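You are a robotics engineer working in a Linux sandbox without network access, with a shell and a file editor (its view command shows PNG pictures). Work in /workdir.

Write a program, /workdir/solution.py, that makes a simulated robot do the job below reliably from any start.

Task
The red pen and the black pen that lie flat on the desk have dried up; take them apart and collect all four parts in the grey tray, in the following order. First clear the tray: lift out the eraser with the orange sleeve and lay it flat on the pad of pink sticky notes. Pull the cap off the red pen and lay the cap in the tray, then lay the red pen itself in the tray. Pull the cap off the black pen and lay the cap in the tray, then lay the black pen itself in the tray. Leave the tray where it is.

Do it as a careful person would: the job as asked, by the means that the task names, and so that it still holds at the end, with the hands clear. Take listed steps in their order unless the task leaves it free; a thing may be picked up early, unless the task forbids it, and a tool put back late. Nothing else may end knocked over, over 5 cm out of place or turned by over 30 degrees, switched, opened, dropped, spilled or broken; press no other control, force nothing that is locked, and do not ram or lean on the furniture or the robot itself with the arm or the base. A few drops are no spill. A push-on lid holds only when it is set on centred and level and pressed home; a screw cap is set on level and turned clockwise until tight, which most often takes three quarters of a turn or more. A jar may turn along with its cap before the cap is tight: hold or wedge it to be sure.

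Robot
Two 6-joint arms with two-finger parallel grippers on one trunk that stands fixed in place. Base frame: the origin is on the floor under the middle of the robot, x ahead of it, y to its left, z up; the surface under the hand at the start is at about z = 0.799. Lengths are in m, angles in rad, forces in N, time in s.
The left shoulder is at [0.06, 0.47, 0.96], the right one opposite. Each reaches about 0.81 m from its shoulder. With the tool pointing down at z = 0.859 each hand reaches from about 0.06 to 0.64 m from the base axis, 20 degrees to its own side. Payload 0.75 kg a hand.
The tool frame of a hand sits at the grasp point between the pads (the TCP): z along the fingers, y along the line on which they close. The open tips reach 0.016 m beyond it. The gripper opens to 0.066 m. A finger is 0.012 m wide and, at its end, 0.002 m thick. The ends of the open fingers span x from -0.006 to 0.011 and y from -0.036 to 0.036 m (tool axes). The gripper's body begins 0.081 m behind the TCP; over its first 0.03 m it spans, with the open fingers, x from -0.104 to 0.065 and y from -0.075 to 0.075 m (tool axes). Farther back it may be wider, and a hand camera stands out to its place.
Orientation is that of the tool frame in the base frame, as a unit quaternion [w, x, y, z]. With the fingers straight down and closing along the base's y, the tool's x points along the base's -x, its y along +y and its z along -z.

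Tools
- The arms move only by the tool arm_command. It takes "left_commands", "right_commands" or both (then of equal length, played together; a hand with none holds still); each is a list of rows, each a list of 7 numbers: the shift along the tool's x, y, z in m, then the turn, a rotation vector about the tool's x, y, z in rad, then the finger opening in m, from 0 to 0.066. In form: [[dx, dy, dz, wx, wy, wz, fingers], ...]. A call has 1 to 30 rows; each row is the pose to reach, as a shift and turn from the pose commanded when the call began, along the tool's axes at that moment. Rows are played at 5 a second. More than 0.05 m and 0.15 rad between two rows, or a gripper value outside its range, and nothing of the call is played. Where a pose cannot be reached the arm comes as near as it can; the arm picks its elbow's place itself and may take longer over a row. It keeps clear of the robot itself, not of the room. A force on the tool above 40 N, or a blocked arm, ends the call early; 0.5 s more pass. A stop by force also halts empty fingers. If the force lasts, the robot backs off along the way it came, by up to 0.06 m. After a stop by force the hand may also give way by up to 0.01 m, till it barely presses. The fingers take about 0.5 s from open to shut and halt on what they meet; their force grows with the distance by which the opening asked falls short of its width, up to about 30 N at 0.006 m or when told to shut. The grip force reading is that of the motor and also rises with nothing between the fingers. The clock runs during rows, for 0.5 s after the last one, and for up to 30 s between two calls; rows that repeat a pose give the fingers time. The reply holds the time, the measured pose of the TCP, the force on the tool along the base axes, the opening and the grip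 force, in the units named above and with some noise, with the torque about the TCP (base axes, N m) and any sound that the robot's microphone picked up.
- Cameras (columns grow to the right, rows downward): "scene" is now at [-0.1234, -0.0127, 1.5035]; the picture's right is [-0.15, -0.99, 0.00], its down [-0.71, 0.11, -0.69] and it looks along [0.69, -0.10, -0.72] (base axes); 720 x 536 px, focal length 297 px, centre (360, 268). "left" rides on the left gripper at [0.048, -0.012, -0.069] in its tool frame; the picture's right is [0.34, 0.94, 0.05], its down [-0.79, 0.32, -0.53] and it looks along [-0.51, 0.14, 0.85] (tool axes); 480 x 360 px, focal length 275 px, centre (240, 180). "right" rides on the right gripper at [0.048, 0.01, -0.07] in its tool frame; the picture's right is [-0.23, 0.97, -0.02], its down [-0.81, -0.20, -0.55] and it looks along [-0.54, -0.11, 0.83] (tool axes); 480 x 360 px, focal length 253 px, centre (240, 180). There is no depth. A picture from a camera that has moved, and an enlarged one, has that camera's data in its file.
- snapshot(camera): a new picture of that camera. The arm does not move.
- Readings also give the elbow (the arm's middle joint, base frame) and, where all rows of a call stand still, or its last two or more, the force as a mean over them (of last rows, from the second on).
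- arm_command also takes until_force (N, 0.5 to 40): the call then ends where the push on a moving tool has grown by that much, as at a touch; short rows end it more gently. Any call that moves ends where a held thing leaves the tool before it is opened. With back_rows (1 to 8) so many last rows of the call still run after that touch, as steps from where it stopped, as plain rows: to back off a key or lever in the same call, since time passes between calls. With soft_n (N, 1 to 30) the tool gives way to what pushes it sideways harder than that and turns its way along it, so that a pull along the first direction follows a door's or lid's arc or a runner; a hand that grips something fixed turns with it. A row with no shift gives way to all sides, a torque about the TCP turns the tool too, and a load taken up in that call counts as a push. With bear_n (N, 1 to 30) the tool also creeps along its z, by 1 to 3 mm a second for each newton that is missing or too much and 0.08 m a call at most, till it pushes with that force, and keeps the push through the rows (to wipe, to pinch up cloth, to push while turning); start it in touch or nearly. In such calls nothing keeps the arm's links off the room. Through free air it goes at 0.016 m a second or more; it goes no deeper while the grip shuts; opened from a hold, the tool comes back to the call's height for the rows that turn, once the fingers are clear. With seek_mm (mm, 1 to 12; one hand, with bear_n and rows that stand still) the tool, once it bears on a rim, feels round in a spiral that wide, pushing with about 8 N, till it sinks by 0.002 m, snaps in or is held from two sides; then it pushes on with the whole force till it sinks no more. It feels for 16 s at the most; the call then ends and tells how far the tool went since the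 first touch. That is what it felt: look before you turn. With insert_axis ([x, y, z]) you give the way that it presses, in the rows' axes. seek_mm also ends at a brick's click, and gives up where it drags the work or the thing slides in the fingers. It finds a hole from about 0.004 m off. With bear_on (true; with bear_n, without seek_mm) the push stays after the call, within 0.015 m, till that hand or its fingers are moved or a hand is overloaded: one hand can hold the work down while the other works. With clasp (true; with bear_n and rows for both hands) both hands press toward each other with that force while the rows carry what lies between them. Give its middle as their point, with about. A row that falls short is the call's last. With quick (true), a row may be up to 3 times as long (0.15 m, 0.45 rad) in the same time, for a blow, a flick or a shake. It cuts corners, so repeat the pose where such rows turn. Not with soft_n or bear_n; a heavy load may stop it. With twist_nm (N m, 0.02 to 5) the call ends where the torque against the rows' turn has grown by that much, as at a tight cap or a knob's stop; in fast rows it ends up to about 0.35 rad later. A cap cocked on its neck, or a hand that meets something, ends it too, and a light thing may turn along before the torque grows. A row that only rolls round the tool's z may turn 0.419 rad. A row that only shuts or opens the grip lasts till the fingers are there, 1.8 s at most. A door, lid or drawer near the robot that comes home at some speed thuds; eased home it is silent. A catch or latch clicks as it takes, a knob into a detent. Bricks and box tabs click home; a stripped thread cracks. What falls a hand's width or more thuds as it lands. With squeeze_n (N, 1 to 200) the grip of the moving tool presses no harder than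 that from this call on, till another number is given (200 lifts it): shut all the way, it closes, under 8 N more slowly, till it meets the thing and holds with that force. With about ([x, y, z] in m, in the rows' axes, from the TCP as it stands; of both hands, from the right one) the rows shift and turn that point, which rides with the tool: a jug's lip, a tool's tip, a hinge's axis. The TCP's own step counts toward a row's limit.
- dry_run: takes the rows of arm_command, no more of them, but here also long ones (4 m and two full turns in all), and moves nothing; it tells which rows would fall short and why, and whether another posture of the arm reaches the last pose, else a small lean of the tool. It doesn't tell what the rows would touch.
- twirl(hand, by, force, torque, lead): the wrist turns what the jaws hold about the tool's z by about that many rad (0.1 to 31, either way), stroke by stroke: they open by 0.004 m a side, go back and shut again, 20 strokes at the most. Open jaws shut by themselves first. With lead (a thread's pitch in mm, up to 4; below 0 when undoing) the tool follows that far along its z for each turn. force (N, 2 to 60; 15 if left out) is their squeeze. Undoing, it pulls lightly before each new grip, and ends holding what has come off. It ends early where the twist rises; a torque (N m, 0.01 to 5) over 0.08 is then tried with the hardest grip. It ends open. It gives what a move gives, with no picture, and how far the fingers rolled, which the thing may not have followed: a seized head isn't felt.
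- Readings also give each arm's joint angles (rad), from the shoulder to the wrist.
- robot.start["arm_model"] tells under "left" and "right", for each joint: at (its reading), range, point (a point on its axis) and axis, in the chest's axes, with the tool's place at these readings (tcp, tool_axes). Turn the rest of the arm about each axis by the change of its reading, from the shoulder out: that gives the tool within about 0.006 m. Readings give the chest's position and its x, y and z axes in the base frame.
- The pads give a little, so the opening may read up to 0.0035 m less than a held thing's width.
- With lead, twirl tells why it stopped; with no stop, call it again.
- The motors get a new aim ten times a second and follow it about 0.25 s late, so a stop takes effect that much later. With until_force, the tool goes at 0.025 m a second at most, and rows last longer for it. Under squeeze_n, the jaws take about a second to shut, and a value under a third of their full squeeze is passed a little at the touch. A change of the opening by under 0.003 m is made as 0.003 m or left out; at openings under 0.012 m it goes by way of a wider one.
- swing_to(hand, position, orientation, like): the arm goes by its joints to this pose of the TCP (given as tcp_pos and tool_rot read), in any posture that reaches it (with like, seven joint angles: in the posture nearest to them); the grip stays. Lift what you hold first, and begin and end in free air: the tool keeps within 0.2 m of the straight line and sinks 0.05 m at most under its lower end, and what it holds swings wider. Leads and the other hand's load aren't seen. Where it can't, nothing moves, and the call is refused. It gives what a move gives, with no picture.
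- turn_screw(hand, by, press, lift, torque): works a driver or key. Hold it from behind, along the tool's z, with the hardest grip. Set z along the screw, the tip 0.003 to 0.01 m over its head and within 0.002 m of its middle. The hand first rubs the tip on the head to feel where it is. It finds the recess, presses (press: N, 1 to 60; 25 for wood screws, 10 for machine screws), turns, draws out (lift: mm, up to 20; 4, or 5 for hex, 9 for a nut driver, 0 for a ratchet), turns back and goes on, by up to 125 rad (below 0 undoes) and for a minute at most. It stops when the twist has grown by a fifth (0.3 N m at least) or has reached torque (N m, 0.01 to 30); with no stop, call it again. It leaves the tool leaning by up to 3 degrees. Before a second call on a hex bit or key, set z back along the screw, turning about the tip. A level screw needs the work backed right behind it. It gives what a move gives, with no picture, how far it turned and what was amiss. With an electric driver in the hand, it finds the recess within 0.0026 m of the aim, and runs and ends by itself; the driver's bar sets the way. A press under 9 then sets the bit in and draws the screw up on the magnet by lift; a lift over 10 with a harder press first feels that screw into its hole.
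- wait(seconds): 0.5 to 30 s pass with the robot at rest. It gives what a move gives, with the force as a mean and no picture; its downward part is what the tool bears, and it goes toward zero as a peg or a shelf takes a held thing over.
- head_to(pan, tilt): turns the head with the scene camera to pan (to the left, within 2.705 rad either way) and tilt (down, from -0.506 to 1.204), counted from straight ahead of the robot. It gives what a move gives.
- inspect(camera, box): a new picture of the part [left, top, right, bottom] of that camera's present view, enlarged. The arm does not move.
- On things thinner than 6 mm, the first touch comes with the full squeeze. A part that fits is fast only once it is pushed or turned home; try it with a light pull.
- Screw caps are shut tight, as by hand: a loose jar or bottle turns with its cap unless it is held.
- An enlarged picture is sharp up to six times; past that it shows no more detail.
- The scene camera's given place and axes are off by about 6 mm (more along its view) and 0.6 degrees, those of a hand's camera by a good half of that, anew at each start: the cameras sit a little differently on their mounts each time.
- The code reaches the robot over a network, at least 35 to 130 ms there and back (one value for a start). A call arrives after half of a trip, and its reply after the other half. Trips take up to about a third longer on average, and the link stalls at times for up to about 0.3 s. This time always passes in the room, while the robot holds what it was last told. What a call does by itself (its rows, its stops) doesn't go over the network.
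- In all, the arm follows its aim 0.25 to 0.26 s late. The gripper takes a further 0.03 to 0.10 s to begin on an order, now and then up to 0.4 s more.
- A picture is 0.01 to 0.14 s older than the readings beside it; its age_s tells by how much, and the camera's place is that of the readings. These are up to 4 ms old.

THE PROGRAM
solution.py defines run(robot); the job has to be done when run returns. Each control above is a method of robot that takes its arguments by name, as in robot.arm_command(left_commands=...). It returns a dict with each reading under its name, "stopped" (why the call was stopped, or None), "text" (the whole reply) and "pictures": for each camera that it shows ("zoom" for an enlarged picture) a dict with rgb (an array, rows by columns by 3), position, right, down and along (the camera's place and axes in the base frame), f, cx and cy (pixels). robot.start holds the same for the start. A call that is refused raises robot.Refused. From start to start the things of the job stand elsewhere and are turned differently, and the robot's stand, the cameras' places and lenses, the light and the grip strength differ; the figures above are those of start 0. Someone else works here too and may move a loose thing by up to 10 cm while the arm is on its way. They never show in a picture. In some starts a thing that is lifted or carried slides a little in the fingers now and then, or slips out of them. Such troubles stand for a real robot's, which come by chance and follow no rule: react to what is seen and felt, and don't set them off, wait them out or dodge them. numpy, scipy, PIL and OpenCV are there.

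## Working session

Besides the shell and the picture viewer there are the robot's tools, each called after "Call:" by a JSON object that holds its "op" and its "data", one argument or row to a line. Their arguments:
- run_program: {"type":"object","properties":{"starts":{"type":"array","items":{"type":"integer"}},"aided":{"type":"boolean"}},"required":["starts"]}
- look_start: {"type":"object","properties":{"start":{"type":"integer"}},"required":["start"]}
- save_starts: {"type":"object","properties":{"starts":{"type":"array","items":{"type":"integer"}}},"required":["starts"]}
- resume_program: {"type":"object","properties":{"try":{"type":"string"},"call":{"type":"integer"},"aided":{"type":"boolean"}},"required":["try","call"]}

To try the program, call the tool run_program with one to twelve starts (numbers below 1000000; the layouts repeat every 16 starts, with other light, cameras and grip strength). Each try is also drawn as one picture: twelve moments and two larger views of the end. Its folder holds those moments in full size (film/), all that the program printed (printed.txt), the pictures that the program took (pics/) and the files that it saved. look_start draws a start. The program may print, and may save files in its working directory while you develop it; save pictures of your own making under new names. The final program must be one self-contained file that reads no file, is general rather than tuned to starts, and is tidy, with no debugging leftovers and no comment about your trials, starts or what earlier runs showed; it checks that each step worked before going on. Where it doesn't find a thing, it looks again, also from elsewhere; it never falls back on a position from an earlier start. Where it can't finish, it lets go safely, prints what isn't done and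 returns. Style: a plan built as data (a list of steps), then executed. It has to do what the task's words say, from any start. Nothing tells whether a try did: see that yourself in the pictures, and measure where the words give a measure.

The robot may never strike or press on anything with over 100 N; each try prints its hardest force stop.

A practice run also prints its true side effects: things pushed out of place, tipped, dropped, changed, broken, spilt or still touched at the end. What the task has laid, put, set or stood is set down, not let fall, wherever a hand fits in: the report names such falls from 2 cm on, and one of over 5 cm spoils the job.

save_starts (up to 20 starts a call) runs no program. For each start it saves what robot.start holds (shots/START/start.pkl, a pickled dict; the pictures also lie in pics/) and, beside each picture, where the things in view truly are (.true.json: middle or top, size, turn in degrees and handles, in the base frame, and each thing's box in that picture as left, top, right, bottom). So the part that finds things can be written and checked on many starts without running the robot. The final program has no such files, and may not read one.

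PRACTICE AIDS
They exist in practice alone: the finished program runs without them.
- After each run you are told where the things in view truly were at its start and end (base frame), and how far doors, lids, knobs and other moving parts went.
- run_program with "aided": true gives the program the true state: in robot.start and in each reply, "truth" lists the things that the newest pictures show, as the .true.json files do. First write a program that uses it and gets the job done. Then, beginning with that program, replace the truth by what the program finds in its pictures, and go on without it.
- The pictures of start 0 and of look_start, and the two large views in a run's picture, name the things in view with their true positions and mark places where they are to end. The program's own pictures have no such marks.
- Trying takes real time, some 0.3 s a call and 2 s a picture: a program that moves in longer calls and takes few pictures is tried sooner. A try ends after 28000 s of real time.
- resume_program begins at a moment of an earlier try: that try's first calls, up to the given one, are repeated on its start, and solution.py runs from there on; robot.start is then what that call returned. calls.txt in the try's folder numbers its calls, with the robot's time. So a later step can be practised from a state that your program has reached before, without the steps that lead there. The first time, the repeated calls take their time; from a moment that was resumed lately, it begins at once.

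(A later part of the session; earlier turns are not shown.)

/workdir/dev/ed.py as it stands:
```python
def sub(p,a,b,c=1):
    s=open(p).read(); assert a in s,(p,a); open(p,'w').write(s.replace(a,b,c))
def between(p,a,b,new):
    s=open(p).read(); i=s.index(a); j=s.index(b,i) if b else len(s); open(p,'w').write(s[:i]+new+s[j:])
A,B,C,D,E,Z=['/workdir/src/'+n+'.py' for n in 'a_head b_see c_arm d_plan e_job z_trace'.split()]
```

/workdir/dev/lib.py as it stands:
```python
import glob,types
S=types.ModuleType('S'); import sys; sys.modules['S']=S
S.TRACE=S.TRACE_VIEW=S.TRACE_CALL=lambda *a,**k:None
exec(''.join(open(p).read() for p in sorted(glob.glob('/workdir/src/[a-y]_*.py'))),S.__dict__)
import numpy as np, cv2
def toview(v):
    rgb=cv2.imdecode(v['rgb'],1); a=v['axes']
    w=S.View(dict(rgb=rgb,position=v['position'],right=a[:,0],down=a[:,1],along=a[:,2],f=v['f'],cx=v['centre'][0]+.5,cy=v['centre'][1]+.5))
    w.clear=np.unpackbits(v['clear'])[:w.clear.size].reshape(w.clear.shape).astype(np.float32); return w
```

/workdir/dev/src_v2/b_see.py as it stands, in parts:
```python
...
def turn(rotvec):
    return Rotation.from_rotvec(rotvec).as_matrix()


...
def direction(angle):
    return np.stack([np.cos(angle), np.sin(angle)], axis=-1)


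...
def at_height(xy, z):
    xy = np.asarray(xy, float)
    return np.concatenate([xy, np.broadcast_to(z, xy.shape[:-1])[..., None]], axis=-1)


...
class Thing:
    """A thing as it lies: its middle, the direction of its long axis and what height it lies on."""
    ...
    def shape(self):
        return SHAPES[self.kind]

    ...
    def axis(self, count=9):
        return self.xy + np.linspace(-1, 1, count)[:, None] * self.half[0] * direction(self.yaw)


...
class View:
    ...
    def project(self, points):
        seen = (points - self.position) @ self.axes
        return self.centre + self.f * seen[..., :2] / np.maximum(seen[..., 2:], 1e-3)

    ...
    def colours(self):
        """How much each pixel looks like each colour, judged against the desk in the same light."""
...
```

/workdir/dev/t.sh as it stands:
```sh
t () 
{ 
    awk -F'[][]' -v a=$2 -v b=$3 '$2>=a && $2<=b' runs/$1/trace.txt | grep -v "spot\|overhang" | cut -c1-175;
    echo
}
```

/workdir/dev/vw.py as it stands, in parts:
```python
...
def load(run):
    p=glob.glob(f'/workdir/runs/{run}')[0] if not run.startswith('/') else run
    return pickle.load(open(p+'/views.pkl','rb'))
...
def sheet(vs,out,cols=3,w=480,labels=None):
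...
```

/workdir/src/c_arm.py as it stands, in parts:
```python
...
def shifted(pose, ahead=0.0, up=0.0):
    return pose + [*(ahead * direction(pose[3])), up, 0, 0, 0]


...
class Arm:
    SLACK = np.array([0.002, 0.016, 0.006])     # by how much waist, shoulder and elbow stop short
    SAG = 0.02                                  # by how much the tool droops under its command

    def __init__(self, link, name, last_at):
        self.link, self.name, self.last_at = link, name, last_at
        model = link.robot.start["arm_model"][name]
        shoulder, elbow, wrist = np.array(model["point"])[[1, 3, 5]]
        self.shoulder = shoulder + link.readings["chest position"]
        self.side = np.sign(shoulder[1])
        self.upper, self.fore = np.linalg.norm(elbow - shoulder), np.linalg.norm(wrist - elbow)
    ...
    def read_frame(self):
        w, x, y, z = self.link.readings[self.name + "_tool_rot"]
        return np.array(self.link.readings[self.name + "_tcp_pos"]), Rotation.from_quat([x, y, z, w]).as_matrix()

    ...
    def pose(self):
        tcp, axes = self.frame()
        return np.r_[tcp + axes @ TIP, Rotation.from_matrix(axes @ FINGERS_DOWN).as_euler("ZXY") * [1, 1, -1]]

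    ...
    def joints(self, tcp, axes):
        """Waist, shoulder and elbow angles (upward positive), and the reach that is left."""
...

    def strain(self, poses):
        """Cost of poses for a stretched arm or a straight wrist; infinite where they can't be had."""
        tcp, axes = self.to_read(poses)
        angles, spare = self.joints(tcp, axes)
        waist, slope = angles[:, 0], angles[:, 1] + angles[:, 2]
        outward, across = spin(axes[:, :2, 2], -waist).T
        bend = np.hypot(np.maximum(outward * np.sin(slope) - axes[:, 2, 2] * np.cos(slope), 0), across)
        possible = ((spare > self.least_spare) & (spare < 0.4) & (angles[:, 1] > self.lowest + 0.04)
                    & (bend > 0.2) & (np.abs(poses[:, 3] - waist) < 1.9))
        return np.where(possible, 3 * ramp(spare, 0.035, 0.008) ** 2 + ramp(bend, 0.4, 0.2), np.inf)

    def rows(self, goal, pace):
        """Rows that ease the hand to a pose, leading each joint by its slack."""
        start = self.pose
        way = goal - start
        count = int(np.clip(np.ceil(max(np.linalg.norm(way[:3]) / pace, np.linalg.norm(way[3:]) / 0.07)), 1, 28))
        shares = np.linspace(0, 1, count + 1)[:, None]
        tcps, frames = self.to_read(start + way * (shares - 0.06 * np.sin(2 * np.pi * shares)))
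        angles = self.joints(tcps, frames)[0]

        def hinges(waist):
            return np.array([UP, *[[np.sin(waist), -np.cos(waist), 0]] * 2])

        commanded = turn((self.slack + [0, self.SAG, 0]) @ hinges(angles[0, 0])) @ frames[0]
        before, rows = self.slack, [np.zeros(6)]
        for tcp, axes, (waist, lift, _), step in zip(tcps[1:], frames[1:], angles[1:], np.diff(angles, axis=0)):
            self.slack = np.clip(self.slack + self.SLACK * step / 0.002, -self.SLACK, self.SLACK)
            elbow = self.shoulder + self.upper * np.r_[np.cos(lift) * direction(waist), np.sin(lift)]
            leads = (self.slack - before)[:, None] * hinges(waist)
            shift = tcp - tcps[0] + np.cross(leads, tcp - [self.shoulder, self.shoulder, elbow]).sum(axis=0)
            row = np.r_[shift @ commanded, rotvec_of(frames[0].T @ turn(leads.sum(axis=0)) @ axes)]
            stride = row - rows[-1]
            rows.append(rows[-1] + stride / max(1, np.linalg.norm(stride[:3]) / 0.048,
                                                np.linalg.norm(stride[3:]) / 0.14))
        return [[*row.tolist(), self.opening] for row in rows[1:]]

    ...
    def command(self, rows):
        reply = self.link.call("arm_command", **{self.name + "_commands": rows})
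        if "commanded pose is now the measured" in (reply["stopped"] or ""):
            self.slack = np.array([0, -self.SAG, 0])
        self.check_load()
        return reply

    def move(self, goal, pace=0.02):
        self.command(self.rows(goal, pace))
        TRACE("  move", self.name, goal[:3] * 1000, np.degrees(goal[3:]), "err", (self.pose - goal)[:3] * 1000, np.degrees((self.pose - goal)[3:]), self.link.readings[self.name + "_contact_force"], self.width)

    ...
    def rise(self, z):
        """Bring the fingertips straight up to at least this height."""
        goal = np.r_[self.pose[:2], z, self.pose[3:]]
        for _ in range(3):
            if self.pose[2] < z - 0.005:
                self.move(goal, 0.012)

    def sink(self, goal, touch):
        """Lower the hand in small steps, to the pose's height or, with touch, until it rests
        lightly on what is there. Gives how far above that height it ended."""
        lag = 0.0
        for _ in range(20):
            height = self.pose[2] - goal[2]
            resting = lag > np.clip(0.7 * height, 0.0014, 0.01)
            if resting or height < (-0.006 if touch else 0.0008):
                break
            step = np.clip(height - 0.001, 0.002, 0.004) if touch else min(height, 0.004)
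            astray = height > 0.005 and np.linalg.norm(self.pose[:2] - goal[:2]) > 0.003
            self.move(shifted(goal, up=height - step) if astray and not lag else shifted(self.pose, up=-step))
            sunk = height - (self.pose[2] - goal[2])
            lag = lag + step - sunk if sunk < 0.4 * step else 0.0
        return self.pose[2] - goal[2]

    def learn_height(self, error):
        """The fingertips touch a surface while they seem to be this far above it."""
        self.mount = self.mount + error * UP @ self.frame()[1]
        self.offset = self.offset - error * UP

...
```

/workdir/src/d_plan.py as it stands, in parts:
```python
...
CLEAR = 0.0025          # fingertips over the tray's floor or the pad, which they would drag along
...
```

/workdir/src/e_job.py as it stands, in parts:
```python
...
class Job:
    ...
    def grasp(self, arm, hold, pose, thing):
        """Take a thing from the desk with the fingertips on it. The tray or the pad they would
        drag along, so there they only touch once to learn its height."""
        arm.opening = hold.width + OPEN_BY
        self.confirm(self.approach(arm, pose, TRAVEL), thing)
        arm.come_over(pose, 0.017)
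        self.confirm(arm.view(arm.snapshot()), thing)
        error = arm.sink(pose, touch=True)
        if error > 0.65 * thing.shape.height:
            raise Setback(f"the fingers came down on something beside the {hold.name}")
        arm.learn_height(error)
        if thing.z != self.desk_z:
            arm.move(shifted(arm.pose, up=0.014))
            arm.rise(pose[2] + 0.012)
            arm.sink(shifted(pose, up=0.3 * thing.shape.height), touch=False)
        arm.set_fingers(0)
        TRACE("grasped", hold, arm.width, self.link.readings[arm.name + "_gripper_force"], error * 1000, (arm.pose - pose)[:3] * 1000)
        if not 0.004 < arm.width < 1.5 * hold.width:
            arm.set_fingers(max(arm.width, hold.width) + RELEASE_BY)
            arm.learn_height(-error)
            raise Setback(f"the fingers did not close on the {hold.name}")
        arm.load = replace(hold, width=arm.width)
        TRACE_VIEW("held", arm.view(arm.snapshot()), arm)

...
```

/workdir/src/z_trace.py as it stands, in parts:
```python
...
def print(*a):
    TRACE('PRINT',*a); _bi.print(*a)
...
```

```bash
cd /workdir && PYTHONPATH=dev python3 - <<'EOF'
from ed import *
sub(C,'''    SLACK = np.array([0.002, 0.016, 0.006])     # by how much waist, shoulder and elbow stop short
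''','''    SLACK = np.array([0.002, 0.02, 0.0065])     # by how much waist, shoulder and elbow stop short
    FRICTION = np.array([[-2.6, -1.7], [4.5, 2.1]])     # torques that lower and that raise shoulder and elbow
''')
sub(C,"    def strain(",'''    def efforts(self):
        """How hard shoulder and elbow strain upward, by the force reading: at 1 and -1 they begin to move."""
        waist, lift, fold = self.joints(*self.read_frame())[0]
        force = np.array(self.link.readings[self.name + "_contact_force"])
        slopes = np.array([lift, lift + fold])
        upper, fore = [self.upper, self.fore] * (force[:2] @ direction(waist) * np.sin(slopes) - force[2] * np.cos(slopes))
        return 2 * ([upper + fore, fore] - self.FRICTION[0]) / np.ptp(self.FRICTION, axis=0) - 1

    def strain(''')
sub(C,'''        if "commanded pose is now the measured" in (reply["stopped"] or ""):
            self.slack = np.array([0, -self.SAG, 0])
''','')
sub(C,'''        commanded = turn((self.slack''','''        felt = np.clip(self.efforts() + [[-0.15], [0.15]], -1, 1) * self.SLACK[1:]
        self.slack = np.r_[self.slack[0], np.clip(self.slack[1:], *felt)]
        commanded = turn((self.slack''')
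sub(C,"resting = lag > np.clip(0.7 * height, 0.0014, 0.01)","resting = lag > np.clip(0.7 * height, 0.0014, 0.01) and self.efforts()[0] < -1.05")
sub(C,"    def learn_height(",'''    def lift_off(self):
        """Raise the fingertips just clear of what they touch."""
        z = self.pose[2]
        for _ in range(8):
            if self.pose[2] < z + 0.0012:
                self.move(shifted(self.pose, up=0.0012))

    def learn_height(''')
sub(C,'''self.link.readings[self.name + "_contact_force"], self.width)''','''self.link.readings[self.name + "_contact_force"], self.efforts() * 10, self.width)''')
sub(E,'''            arm.move(shifted(arm.pose, up=0.014))
            arm.rise(pose[2] + 0.012)
            arm.sink(shifted(pose, up=0.3 * thing.shape.height), touch=False)
''','''            arm.lift_off()
            arm.sink(shifted(pose, up=CLEAR), touch=False)
''')
sub(E,"so there they only touch once to learn its height.","so there they lift off a little before they close.")
EOF
grep "red barrel" runs/019_start30/trace.txt | cut -c1-120 | sed -n 4,26p; grep "red barrel" runs/019_start28/trace.txt | grep "^\[2[34]" | cut -c1-100; python3 - <<'EOF'
import sys; sys.path.insert(0,'/workdir/dev')
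from lib import *; from vw import *
out=[]
for v in load('019_start30'):
    if v['tag']=='check' and v['n'] in (182,195,228):
        w=toview(v); th=S.Thing(**v['thing']); im=img(v)
        for p in w.project(S.at_height(th.axis(15),th.z+0.004)): cv2.circle(im,tuple(p.clip(-999,999).astype(int)),2,(0,255,255),-1)
        out.append(im)
    if v['tag']=='held' and 205<v['n']<215: out.append(v)
out+=[v for v in load('019_start28') if v['tag']=='zoom' and 225<v['n']<240][1:2]
sheet(out,'/workdir/pics/v.png',3,420)
EOF
```

```text
[178]    spot red barrel (array([508.9, 123.8]), -89, 1.0, 0.68)
[179] overhang red barrel 119.175 [ 46.8 144.9]
[179] STEP ('lay', 'red barrel', 'tray') 0 t 191.1
[179] ROUTE red barrel left 1.2 Hold(name='red barrel', along=-0.015, skew=0.0, lean=0.6457718232379019, width=0.008) [-
[182] still there? red barrel 0.0 0.755
[182] PRINT Trying to lay the red barrel in the tray: the red barrel is no longer where it was
[188]    spot red barrel (array([554.3, 125.2]), 41, 0.94, 0.07)
[188]    spot red barrel (array([558.4,  85.8]), -87, 0.94, 0.31)
[188]    spot red barrel (array([560.1,  67.9]), -89, 0.97, 0.49)
[189]    spot red barrel (array([559.5,  66.9]), -89, 1.0, 0.77)
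[190] overhang red barrel 95.269 [-24.8 119.8]
[190] STEP ('lay', 'red barrel', 'tray') 1 t 202.7
[190] ROUTE red barrel left 1.3 Hold(name='red barrel', along=-0.015, skew=0.0, lean=0.6457718232379019, width=0.0079793
[193] still there? red barrel 0.183 0.656
[195] still there? red barrel 0.086 0.787
[195] PRINT Trying to lay the red barrel in the tray: the red barrel is no longer where it was
[202]    spot red barrel (array([558.9,  66.8]), -89, 1.0, 0.68)
[203] overhang red barrel 95.865 [-24.8 120.3]
[203] STEP ('lay', 'red barrel', 'tray') 2 t 218.6
[203] ROUTE red barrel left 1.4 Hold(name='red barrel', along=-0.015, skew=0.0, lean=0.6457718232379019, width=0.0079793
[213] grasped Hold(name='red barrel', along=-0.015, skew=0.0, lean=0.6457718232379019, width=0.007979375750499415) 0.006
[215] PRINT Trying to lay the red barrel in the tray: the red barrel slipped out of the left hand
[221]    spot red barrel (array([558.8,  73.3]), -89, 1.0, 0.77)
[231]    spot red barrel (array([686.5, 155.8]), 9, 1.0, 0.17)
[232]    spot red barrel (array([702.4, 113.6]), -39, 0.94, 0.36)
[232]    spot red barrel (array([702.4, 113.6]), -39, 0.94, 0.36)
[232]    spot red barrel (array([416.4, 180.2]), -126, 0.94, 0.19)
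[232]    spot red barrel (array([430.6, 199.8]), 53, 0.94, 0.19)
[232]    spot red barrel (array([430.6, 199.8]), 53, 0.94, 0.19)
[233]    spot red barrel (array([702.4, 113.6]), -39, 0.94, 0.36)
[233]    spot red barrel (array([702.4, 113.6]), -39, 0.94, 0.36)
[233]    spot red barrel (array([ 251.9, -417. ]), 103, 0.96, 0.22)
[234]    spot red barrel (array([ 230.5, -450.9]), 47, 0.98, 0.24)
[234]    spot red barrel (array([ 198.6, -438.8]), 90, 1.05, 0.35)
[235]    spot red barrel (array([702.4, 113.6]), -39, 0.94, 0.36)
[235]    spot red barrel (array([702.4, 113.6]), -39, 0.94, 0.36)
[235]    spot red barrel (array([416.1, 180. ]), -126, 0.94, 0.21)
[235]    spot red barrel (array([430.6, 199.8]), 53, 0.94, 0.19)
[235]    spot red barrel (array([430.6, 199.8]), 53, 0.94, 0.19)
[236]    spot red barrel (array([702.4, 113.6]), -39, 0.94, 0.36)
[236]    spot red barrel (array([702.4, 113.6]), -39, 0.94, 0.36)
[236]    spot red barrel (array([702.2, 113.4]), -39, 0.94, 0.32)
[236]    spot red barrel (array([702.4, 113.6]), -39, 0.94, 0.36)
[237]    spot red barrel (array([702.4, 113.6]), -39, 0.94, 0.36)
[237]    spot red barrel (array([702.4, 113.6]), -39, 0.94, 0.36)
[237]    spot red barrel (array([ 675.5, -474.3]), -143, 0.97, 0.13)
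[238]    spot red barrel (array([ 684.2, -467.8]), 38, 0.98, 0.15)
[239]    spot red barrel (array([702.4, 113.6]), -39, 0.94, 0.36)
[239]    spot red barrel (array([702.4, 113.6]), -39, 0.94, 0.36)
[239]    spot red barrel (array([702.4, 113.7]), -38, 0.94, 0.31)
[239]    spot red barrel (array([702.4, 113.6]), -39, 0.94, 0.36)
[243]    spot red barrel None
[247]    spot red barrel None
[247] HIDDEN red barrel
```

View /workdir/pics/v.png

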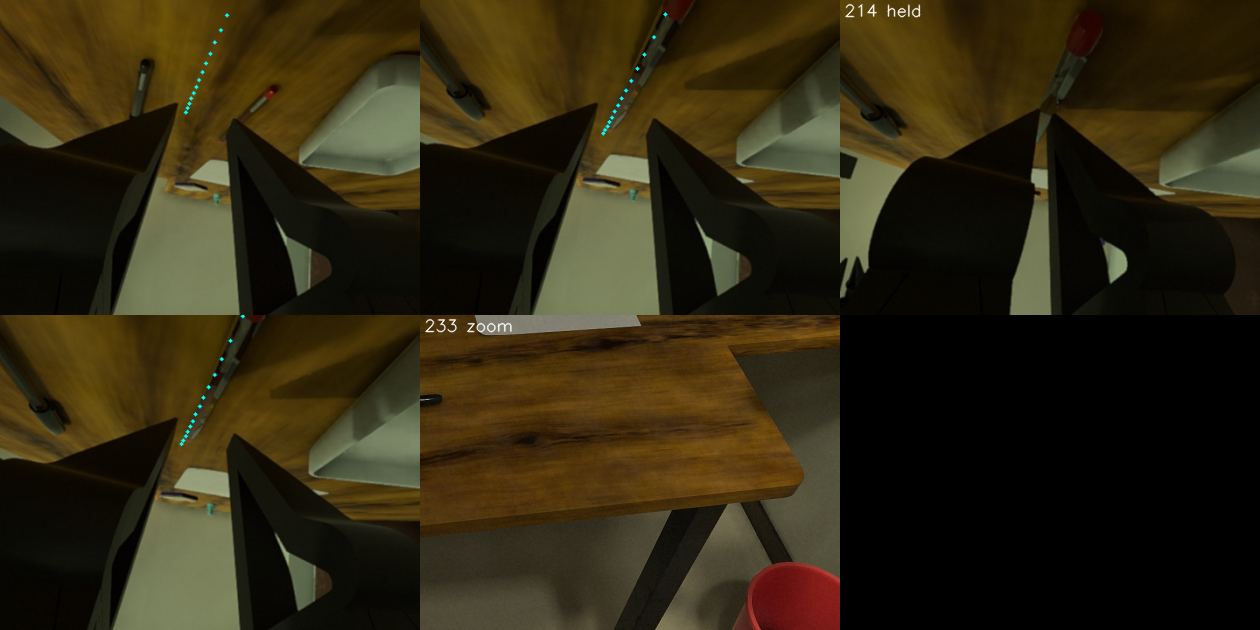

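```bash
cd /workdir && source dev/t.sh; t 019_start30 204 215 | sed 's/Hold.*) //' | cut -c1-140; grep "spot red\|set down red" runs/019_start28/trace.txt | grep "^\[2\([12].\|3[01]\)" | cut -c1-100; python3 - <<'EOF'
import sys; sys.path.insert(0,'/workdir/dev')
from lib import *; from vw import *
v=[v for v in load('019_start28') if v['tag']=='zoom' and v['n']==230]
print([(v['n'],v['tag']) for v in load('019_start28') if 205<v['n']<232])
v=[v for v in load('019_start28') if v['tag']=='zoom' and 215<v['n']<231][1]
w=toview(v)
sheet([v,np.dstack([w.colours['red']*255]*3).astype(np.uint8)],'/workdir/pics/v.png',2,560)
EOF
```

```text
[204]   move left [558.5 101.8 868.4] [-89.3   0.   37. ] err [ -8.6   4.3 -26.9] [-0.1 -1.2 -1.3] [-22.8, 10.3, 1.9] 0.026
[205]   move left [558.5 101.8 868.4] [-89.3   0.   37. ] err [-0.1 -3.2 -0.2] [-0.4  0.2  0.1] [-8.2, 3.2, -6.2] 0.026
[206] align 0.72 [-0.3 -0.   0.1] [ 0.1  0.  -0.4]
[207]   move left [558.7  81.8 817.4] [-89.3   0.   37. ] err [-3.5  2.9  0.4] [ 0.3 -0.4 -0.1] [-22.0, 12.0, 3.1] 0.026
[208]   move left [558.7  81.8 817.4] [-89.3   0.   37. ] err [ 1.2 -0.1  0.3] [-0.1  0.2 -0.2] [-25.5, 13.5, 1.3] 0.026
[210]   move left [559.9  81.7 813.6] [-89.4   0.2  36.8] err [-0.1  0.  -0.4] [-0.1  0.2 -0. ] [7.5, -2.4, 4.3] 0.026
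[211]   move left [559.7  81.7 809.2] [-89.5   0.4  36.8] err [-1.8  0.6 -4. ] [-0.2 -0.7 -0.4] [-25.1, 12.2, 3.1] 0.026
[212]   move left [557.9  82.4 801.4] [-89.7  -0.3  36.4] err [ 0.1 -0.2  3.3] [ 0.2 -0.1  0.2] [-4.9, 2.2, 3.7] 0.026
[213] grasped 0.006 26.0 4.347 [-0.4 -0.4  0.5]
[215] NOTE arm_command stopped in row 4 (left hand): the held thing left the tool; the commanded pose is now the measured one []
[215] PRINT Trying to lay the red barrel in the tray: the red barrel slipped out of the left hand

[213] set down red barrel -0.574 [674.   92.  804.2] -68.084
[222]    spot red cap (array([685. , 132.9]), 121, 1.01, 0.96)
[222]    spot red barrel (array([702.4, 113.6]), -39, 0.94, 0.36)
[222]    spot red barrel (array([702.4, 113.6]), -39, 0.94, 0.36)
[222]    spot red barrel (array([680.8, 132.7]), -36, 1.0, 0.14)
[222]    spot red barrel (array([702.4, 113.6]), -39, 0.94, 0.36)
[222]    spot red barrel (array([702.4, 113.6]), -39, 0.94, 0.36)
[227]    spot red barrel (array([701.8, 112.5]), 139, 0.96, 0.09)
[231]    spot red barrel (array([686.5, 155.8]), 9, 1.0, 0.17)
[(214, 'down'), (220, 'zoom'), (221, 'zoom'), (222, 'zoom'), (223, 'zoom'), (226, 'left'), (230, 'right')]
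```

View /workdir/pics/v.png

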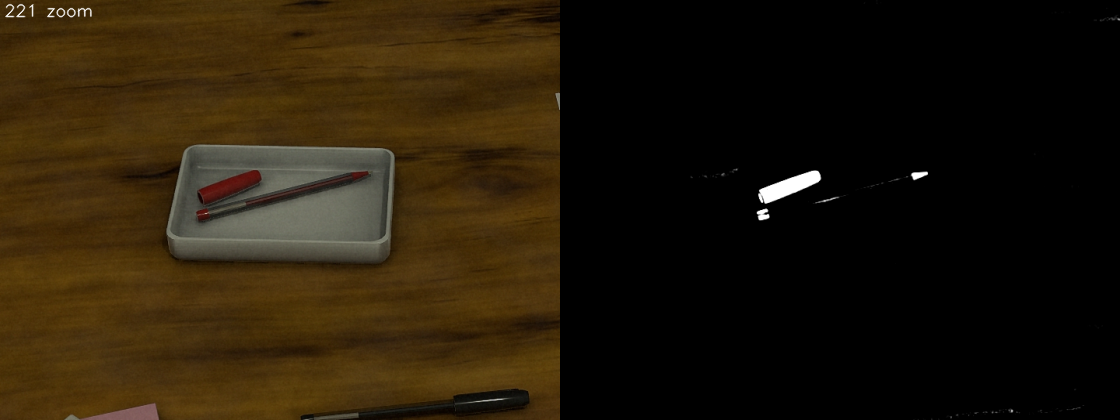

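```bash
cd /workdir && wc -l src/*.py && cat src/a_head.py src/b_see.py
```

```text
   42 src/a_head.py
  405 src/b_see.py
  249 src/c_arm.py
  175 src/d_plan.py
  479 src/e_job.py
   22 src/z_trace.py
 1372 total
"""Clear the tray, take the red and the black pen apart and collect the four parts in it.

Things are measured in enlarged pictures of the scene camera, whose frame is the working
frame. A hand finds its true pose in that frame by matching the desk's grain in its own
camera. The tray lies near the end of the arms' reach, so the hands work leaning outward,
and a thing that one hand cannot take all the way is passed on by way of the desk.
"""
import itertools
from dataclasses import dataclass, replace
from functools import cached_property

import cv2
import numpy as np
from scipy.ndimage import map_coordinates
from scipy.optimize import least_squares
from scipy.spatial.transform import Rotation

PLAN = [
    ("lay", "eraser", "pad"),
    ("uncap", "red"),
    ("lay", "red cap", "tray"),
    ("lay", "red barrel", "tray"),
    ("uncap", "black"),
    ("lay", "black cap", "tray"),
    ("lay", "black barrel", "tray"),
]

ATTEMPTS = 8                            # for each step of the plan
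UP = np.array([0.0, 0.0, 1.0])
TIP = np.array([0.007, 0.0, 0.016])     # lowest point of the leaning fingers, tool frame
ROUGH_DESK = np.array([0.52, 0.0, 0.8])  # where the scene camera first looks for the work
WIDE_OPEN = 0.066
TRAY_FLOOR = 0.004
TRAY_WALL = 0.003
CARRY = 0.042                           # fingertips over the desk, with a load
TRAVEL = 0.068                          # fingertips over the desk, empty


class Setback(Exception):
    """An attempt did not work out; the step starts again with a new look."""


# ---------------------------------------------------------------- geometry

def turn(rotvec):
    return Rotation.from_rotvec(rotvec).as_matrix()


def rotvec_of(matrix):
    return Rotation.from_matrix(matrix).as_rotvec()


def wrap(angle, period=2 * np.pi):
    return (angle + period / 2) % period - period / 2


def direction(angle):
    return np.stack([np.cos(angle), np.sin(angle)], axis=-1)


def spin(xy, angle):
    """Turn plane points about the origin; points and angles broadcast."""
    x, y, c, s = xy[..., 0], xy[..., 1], np.cos(angle), np.sin(angle)
    return np.stack([c * x - s * y, s * x + c * y], axis=-1)


def at_height(xy, z):
    xy = np.asarray(xy, float)
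    return np.concatenate([xy, np.broadcast_to(z, xy.shape[:-1])[..., None]], axis=-1)


def combinations(*values):
    return np.array(list(itertools.product(*values)), float)


def ramp(value, zero, one):
    return np.clip((value - zero) / (one - zero), 0, 1)


def blur(image, sigma):
    return cv2.GaussianBlur(image, (0, 0), sigma)


# ---------------------------------------------------------------- things

@dataclass(frozen=True)
class Shape:
    """Usual size of a kind of thing, and the boxes of its colour by which it is known."""
    length: float
    width: float
    height: float
    boxes: tuple        # (from, to along the axis, width, low and high outline, ends that show)
    spread: float       # share by which the size may differ
    grips: tuple = ()   # places along the axis where it may be taken, the best first


SHAPES = {
    "tray": Shape(0.150, 0.100, 0.022, ((-0.075, 0.075, 0.100, 0.004, 0.022, (-1, 1)),), 0.07),
    "pad": Shape(0.076, 0.076, 0.010, ((-0.038, 0.038, 0.076, 0, 0.010, (-1, 1)),), 0.13),
    "eraser": Shape(0.062, 0.022, 0.012, ((-0.0275, 0.01, 0.0215, 0.0115, 0.0115, (-1, 1)),), 0.14,
                    (-0.003, -0.009, 0.006)),
    "cap": Shape(0.046, 0.012, 0.012, ((-0.023, 0.023, 0.0115, 0.004, 0.008, (-1, 1)),), 0.06,
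                 (0.0,)),
    "barrel": Shape(0.130, 0.008, 0.008, ((-0.065, -0.057, 0.007, 0.003, 0.005, (-1, 1)),
                                          (-0.032, 0.059, 0.005, 0.003, 0.005, (-1, 1))), 0.06,
                    (0.0, -0.015, 0.015)),
    "pen": Shape(0.140, 0.012, 0.012, ((-0.070, -0.062, 0.007, 0.003, 0.005, (-1,)),
                                       (-0.037, 0.020, 0.005, 0.004, 0.006, ()),
                                       (0.024, 0.070, 0.0115, 0.004, 0.008, (1,))), 0.06,
                 (0.005,)),
}
PEN_KINDS = {"pen", "cap", "barrel"}


@dataclass(frozen=True)
class Thing:
    """A thing as it lies: its middle, the direction of its long axis and what height it lies on."""
    name: str
    xy: np.ndarray
    yaw: float
    z: float
    scale: float = 1.0
    score: float = 0.0

    @property
    def kind(self):
        return kind_of(self.name)

    @property
    def shape(self):
        return SHAPES[self.kind]

    @property
    def half(self):
        return np.array([self.shape.length, self.shape.width]) * self.scale / 2

    @property
    def top(self):
        return self.z + self.shape.height * self.scale

    @property
    def floor(self):
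        """Height at which other things lie on or in it."""
        return self.z + TRAY_FLOOR if self.kind == "tray" else self.top

    def local(self, xy):
        return spin(xy - self.xy, -self.yaw)

    def distance(self, xy):
        """How far plane points lie outside its outline; below zero inside."""
        beyond = np.abs(self.local(xy)) - self.half
        return np.linalg.norm(np.maximum(beyond, 0), axis=-1) + np.minimum(beyond.max(axis=-1), 0)

    def axis(self, count=9):
        return self.xy + np.linspace(-1, 1, count)[:, None] * self.half[0] * direction(self.yaw)


def kind_of(name):
    return name.split()[-1]


def colour_of(name):
    return {"tray": "grey", "pad": "pink", "eraser": "orange"}.get(name, name.split()[0])


# ---------------------------------------------------------------- pictures

class View:
    """A picture with its pinhole camera."""

    def __init__(self, picture):
        self.rgb = np.asarray(picture["rgb"], np.float32)
        self.position = np.array(picture["position"], float)
        self.axes = turn(rotvec_of(np.column_stack([picture[k] for k in ("right", "down", "along")])))
        self.f = picture["f"]
        self.centre = np.array([picture["cx"], picture["cy"]]) - 0.5
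        self.clear = np.ones(self.rgb.shape[:2], np.float32)    # zero where fingers are in the way

    def project(self, points):
        seen = (points - self.position) @ self.axes
        return self.centre + self.f * seen[..., :2] / np.maximum(seen[..., 2:], 1e-3)

    def on_plane(self, pixels, z):
        rays = at_height((pixels - self.centre) / self.f, 1.0) @ self.axes.T
        return self.position[:2] + rays[:, :2] * (z - self.position[2]) / np.minimum(rays[:, 2:], -1e-3)

    def sample(self, image, points):
        """Values of an image of this view at a table of points in space; zero outside of it."""
        pixels = self.project(points).clip(-9999, 9999).astype(np.float32)
        parts = [pixels[i:i + 20000] for i in range(0, len(pixels), 20000)]
        return np.concatenate([cv2.remap(image, part, None, cv2.INTER_LINEAR) for part in parts])

    @cached_property
    def brightness(self):
        return np.log(self.rgb[..., 0] + self.rgb[..., 1] + 20)

    @cached_property
    def wood(self):
        """One on bare desk, zero elsewhere."""
        r, g, b = cv2.split(blur(self.rgb, 1.2) + 1)
        mask = ((b < 0.6 * g) & (g > 0.48 * r) & (g < 1.05 * r)).astype(np.uint8)
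        mask = cv2.morphologyEx(mask, cv2.MORPH_CLOSE, np.ones((5, 5), np.uint8))
        mask = cv2.morphologyEx(mask, cv2.MORPH_OPEN, np.ones((9, 9), np.uint8))
        return cv2.erode(mask, np.ones((7, 7), np.uint8)) * self.clear

    @cached_property
    def colours(self):
        """How much each pixel looks like each colour, judged against the desk in the same light."""
        rgb = blur(self.rgb, 0.8)
        bare = rgb[self.wood > 0]
        desk = np.median(bare if len(bare) > 500 else rgb.reshape(-1, 3), axis=0) + 1
        gain = np.float32([1 / desk[0], 0.7 / desk[1], 0.7 / desk[1]])
        r, g, b = cv2.split(rgb * gain + 0.04)
        green, blue = g / r, b / g
        desk_blue = float(desk[2] * gain[2] + 0.04) / 0.74
        pale = ramp(blue, desk_blue + 0.15, desk_blue + 0.35)
        return {
            "red": ramp(green, 0.66, 0.48) * pale,
            "black": ramp(green, 0.75, 0.88) * ramp(g, 0.75, 0.5),
            "orange": ramp(green, 0.66, 0.56) * ramp(blue, 0.7, 0.55) * ramp(r, 0.6, 0.9),
            "grey": ramp(green, 0.8, 0.9) * pale * ramp(g, 0.35, 0.5),
            "pink": ramp(green, 0.88, 0.82) * ramp(green, 0.45, 0.55) * pale * ramp(b, 0.25, 0.45),
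        }

    def colour_map(self, name, known):
        """The map of a thing's colour, with the pens and their parts among the known things left out."""
        colour = self.colours[colour_of(name)].copy()
        for thing in known:
            if {thing.kind, kind_of(name)} <= PEN_KINDS:
                corners = thing.xy + spin(combinations((-1, 1), (-1, 1)) * thing.half, thing.yaw)
                pixels = self.project(at_height(corners, (thing.z + thing.top) / 2))
                cv2.fillConvexPoly(colour, cv2.convexHull(pixels.clip(-5000, 5000).round().astype(np.int32)), 0)
        return colour


def outline(shape):
    """Points on the edges of a shape's boxes: x, y, outward normal, low, high, which edge."""
    rows = []
    for index, (first, last, width, low, high, ends) in enumerate(shape.boxes):
        for side in (-1, 1):
            count = int(np.clip((last - first) / 0.005, 2, 10))
            rows += [(x, side * width / 2, 0, side, low, high, index)
                     for x in np.linspace(first, last, 2 * count + 1)[1::2]]
        for end in ends:
            rows += [(last if end > 0 else first, y, end, 0, low, high, index)
                     for y in np.linspace(-0.3, 0.3, 4 if width < 0.03 else 8) * width]
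    return np.array(rows)


def edge_contrast(view, colour, shape, poses, z, depths):
    """For poses (x, y, yaw, scale): colour inside less colour outside at each outline point,
    and whether the view shows that point."""
    edges = outline(shape)
    yaw = poses[:, 2:3]
    xy = poses[:, None, :2] + spin(edges[:, :2] * poses[:, None, 3:], yaw)
    normal = spin(edges[:, 2:4], yaw)
    far_side = np.sum(normal * (xy - view.position[:2]), axis=-1) > 0
    height = z + np.where(far_side, edges[:, 5], edges[:, 4])
    contrast = 0
    for depth in depths:
        contrast += view.sample(colour, at_height(xy - depth * normal, height))
        contrast -= view.sample(colour, at_height(xy + depth * normal, height))
    shown = view.sample(view.clear, at_height(xy + max(depths) * normal, height)) > 0.99
    return contrast / len(depths) * shown, shown


def find(view, name, z, allowed, known):
    """The best match for a thing lying at height z, with its middle where allowed(xy) holds."""
    shape, colour = SHAPES[kind_of(name)], view.colour_map(name, known)
    step = float(np.clip(shape.width / 8, 0.002, 0.008))
    rows, columns = np.nonzero(colour * view.clear > 0.6)
    cells = view.on_plane(np.column_stack([columns, rows]), z + shape.height / 2)
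    if not len(cells) or not allowed(cells).any():
        return None
    cells = np.unique(np.round(cells[allowed(cells)] / step), axis=0)
    if not shape.grips:     # the middle of the tray or the pad may be covered
        cells = np.unique((cells[:, None] + combinations((-2, 0, 2), (-2, 0, 2))).reshape(-1, 2), axis=0)
    cells = cells * step

    def rate(poses, depths):
        return edge_contrast(view, colour, shape, poses, z, depths)[0].mean(axis=1)

    # Cells amid a patch of the colour that is much larger than the thing are no candidates.
    ring = cells[:, None] + direction(np.arange(12) * np.pi / 6) * (1.1 * shape.width + 0.005)
    crowding = view.sample(colour, at_height(ring, z)).mean(axis=1)
    cells = cells[np.argsort(crowding)[:900]]
    yaws = np.arange(0, 2 * np.pi, 2.5 * step / shape.length)
    scores = np.array([rate(np.column_stack([cells, np.tile([yaw, 1.0], (len(cells), 1))]), [1.2 * step])
                       for yaw in yaws])
    moves = combinations(*[(0, -1, 1)] * 4) * [1, 1, 2 / shape.length, 2 / shape.length]
    best = None
    for _ in range(4):
        turned, cell = np.unravel_index(scores.argmax(), scores.shape)
        pose = np.array([*cells[cell], yaws[turned], 1.0])
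        scores[np.ix_(np.abs(wrap(yaws - pose[2])) < 0.5,
                      np.linalg.norm(cells - pose[:2], axis=1) < 5 * step)] = -1
        for size in np.geomspace(0.7 * step, 0.0002, 14):
            poses = pose + moves * size
            poses[:, 3] = poses[:, 3].clip(1 - shape.spread, 1 + shape.spread)
            pose = poses[rate(poses, np.array([0.5, 1, 1.5, 2.2]) * max(size, 0.001)).argmax()]
        score = float(rate(pose[None], [0.002])[0])
        if allowed(pose[None, :2])[0] and (best is None or score > best.score):
            best = Thing(name, pose[:2], float(wrap(pose[2])), z, float(pose[3]), score)
    return bare_end_first(view, best) if best and name == "eraser" else best


def has_gone(view, thing, known):
    """Whether a view shows the place of a thing, and the thing is not there."""
    play = np.clip(thing.shape.width / 4, 0.0035, 0.005)
    poses = combinations(*[np.linspace(-play, play, 5)] * 2, [0], [0]) + [*thing.xy, thing.yaw, thing.scale]
    contrast, shown = edge_contrast(view, view.colour_map(thing.name, known), thing.shape, poses, thing.z, [play])
    TRACE("still there?", thing.name, contrast.mean(axis=1).max() / max(shown.mean(), 0.01), shown.mean())
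    TRACE_VIEW("check", view, None, thing=vars(thing))
    return shown.mean() > 0.2 and contrast.mean(axis=1).max() < 0.15 * shown.mean()


def bare_end_first(view, eraser):
    """The sleeve fits either way round; the white rubber that sticks out of it decides."""
    first, last = eraser.shape.boxes[0][:2]
    other_way = replace(eraser, xy=eraser.xy + (first + last) * eraser.scale * direction(eraser.yaw),
                        yaw=wrap(eraser.yaw + np.pi))

    def whiteness(guess):
        spots = np.array([combinations(np.linspace(0.018, 0.027, 5), (-y, y)) for y in (0.008, 0.014)])
        inside, beside = view.sample(blur(view.rgb[..., 1], 1.0),
                                     at_height(guess.xy + spin(spots * guess.scale, guess.yaw), guess.top))
        return np.mean(inside - beside)

    return max((eraser, other_way), key=whiteness)


def mount_error(pictures, opening):
    """Shift of a hand camera from its given place, in tool axes, told by where it sees the
    open fingertips. The pictures are (view, tcp, tool axes) before different backgrounds."""
    cell = 0.0002
    xs, ys = np.arange(-0.03, 0.025, cell), np.arange(-0.062, 0.062, cell)
    plane = at_height(np.stack(np.meshgrid(xs, ys, indexing="ij"), axis=-1), TIP[2])
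    image = np.max([view.sample(view.brightness, tcp + plane @ axes.T) for view, tcp, axes in pictures], axis=0)
    view, tcp, axes = pictures[0]
    camera = (view.position - tcp) @ axes
    corners = []
    for side in (-1, 1):
        slant = (opening / 2 - side * camera[1]) / (camera[0] + 0.008)
        rim = np.array([(-0.018, 0.008 * slant), (-0.01, 0), (0, 0), (-0.0028, 0.008)]) * [1, side]
        tips = combinations(*[np.arange(-0.011, 0.011, cell)] * 2) + [TIP[0], side * opening / 2]
        contrast = np.zeros(len(tips))
        for a, b in zip(rim, rim[1:]):
            outward = spin((b - a) / np.linalg.norm(b - a), -side * np.pi / 2)
            for share, sign in itertools.product(np.linspace(0.1, 0.9, 6), (-1, 1)):
                points = tips + a + share * (b - a) + sign * 0.0004 * outward
                contrast += sign * map_coordinates(image, ((points - [xs[0], ys[0]]) / cell).T, order=1)
        corners.append(tips[contrast.argmax()])
    stretch = opening / (corners[1][1] - corners[0][1])
    error = TIP - (at_height(np.mean(corners, axis=0), TIP[2]) - camera) * stretch - camera
    return error if np.linalg.norm(error) < 0.012 else np.zeros(3)


def grain(brightness, mask, size):
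    """Pattern of a top view at one size of detail, freed from shading."""
    def local_mean(image, sigma):
        return blur(image * mask, sigma) / (blur(mask, sigma) + 1e-4)
    detail = local_mean(brightness, size) - local_mean(brightness, 3 * size)
    return detail / np.sqrt(local_mean(detail ** 2, 6 * size) + 0.008 ** 2) * mask


class DeskMap:
    """Top view of the desk's grain, in cells of a millimetre."""
    CORNER = np.array([0.1, -0.7])
    CELL = 0.001
    DETAIL = (5, 5, 2.5, 1.3)

    def __init__(self, view, z):
        self.z = z
        cells = np.stack(np.meshgrid(np.arange(950), np.arange(1400), indexing="ij"), axis=-1)
        self.points = at_height(self.CORNER + cells * self.CELL, z).astype(np.float32)
        self.bare = (view.sample(view.wood, self.points) > 0.99).astype(np.float32)
        brightness = view.sample(view.brightness, self.points)
        self.grain = {size: grain(brightness, self.bare, size) for size in set(self.DETAIL)}

    def bare_share(self, xy, reach):
        low, high = (np.maximum((xy + sign * reach - self.CORNER) / self.CELL, 0).astype(int) for sign in (-1, 1))
        return self.bare[low[0]:high[0], low[1]:high[1]].mean()

    def patch(self, view, size, count):
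        """Rays of a view that meet bare desk, in the camera's axes, and the grain they see."""
        middle = (view.position[:2] + 0.15 * view.axes[:2, 2] - self.CORNER) / self.CELL
        window = tuple(slice(max(int(m) - 300, 0), int(m) + 300) for m in middle)
        points = self.points[window]
        rays = points - view.position
        footprint = np.sum(rays ** 2, axis=-1) / (view.position[2] - self.z) / view.f
        mask = (view.sample(view.wood, points) > 0.99) * (footprint < 0.0016 * max(size, 2)) * self.bare[window]
        usable = mask > 0
        if usable.sum() < 1500:
            return None
        pattern = grain(view.sample(blur(view.brightness, 1.0), points), mask, size)
        weight = np.cumsum(1 / footprint[usable])
        chosen = np.searchsorted(weight, np.linspace(0, weight[-1], count, endpoint=False))
        return rays[usable][chosen] @ view.axes, pattern[usable][chosen]

    def align(self, view, pivot, degrees):
        """Move a view until its grain meets the map's. Gives the turn about the pivot and the
        shift that this took, or None, with the view as it was, where nothing fits."""
        position, axes = view.position, view.axes

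        def placed(change):
            rotation = turn(change[:3])
            return pivot + rotation @ (position - pivot) + change[3:], rotation @ axes

        def expected(change):
            origin, rotation = placed(change)
            world = rays @ rotation.T
            hits = origin[:2] + world[:, :2] * (self.z - origin[2]) / np.minimum(world[:, 2:], -1e-4)
            return map_coordinates(self.grain[size], ((hits - self.CORNER) / self.CELL).T, order=1)

        def likeness(change):
            other = expected(change)
            return seen @ other / np.sqrt((seen @ seen) * (other @ other) + 1e-6)

        def slopes(change):
            return np.column_stack([(expected(change + step) - expected(change - step)) / (2 * step.sum())
                                    for step in np.diag(unit / 5)])

        def refined(change):
            return least_squares(lambda c: expected(c) - seen, change, slopes, x_scale=unit,
                                 loss="soft_l1", f_scale=0.7, max_nfev=20).x

        unit = np.array([0.01] * 3 + [0.002] * 3)
        guesses = combinations(*[np.radians(np.arange(-degrees, degrees + 1, 2))] * 3, [0], [0], [0])
        for size in self.DETAIL:
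            patch = self.patch(view, size, 1500 if len(guesses) > 1 else 5000)
            if patch is None:
                break
            rays, seen = patch
            change = max(map(refined, sorted(guesses, key=likeness)[-5:]), key=likeness)
            if np.linalg.norm(change[:3]) > 0.22 or np.linalg.norm(change[3:]) > 0.045:
                break
            view.position, view.axes = placed(change)
            guesses = [change]
        else:
            TRACE("align", round(likeness(change), 2), np.degrees(change[:3]), change[3:] * 1000)
            if likeness(change) > 0.4:
                return turn(change[:3]), change[3:]
        TRACE("align failed")
        view.position, view.axes = position, axes
        return None
```

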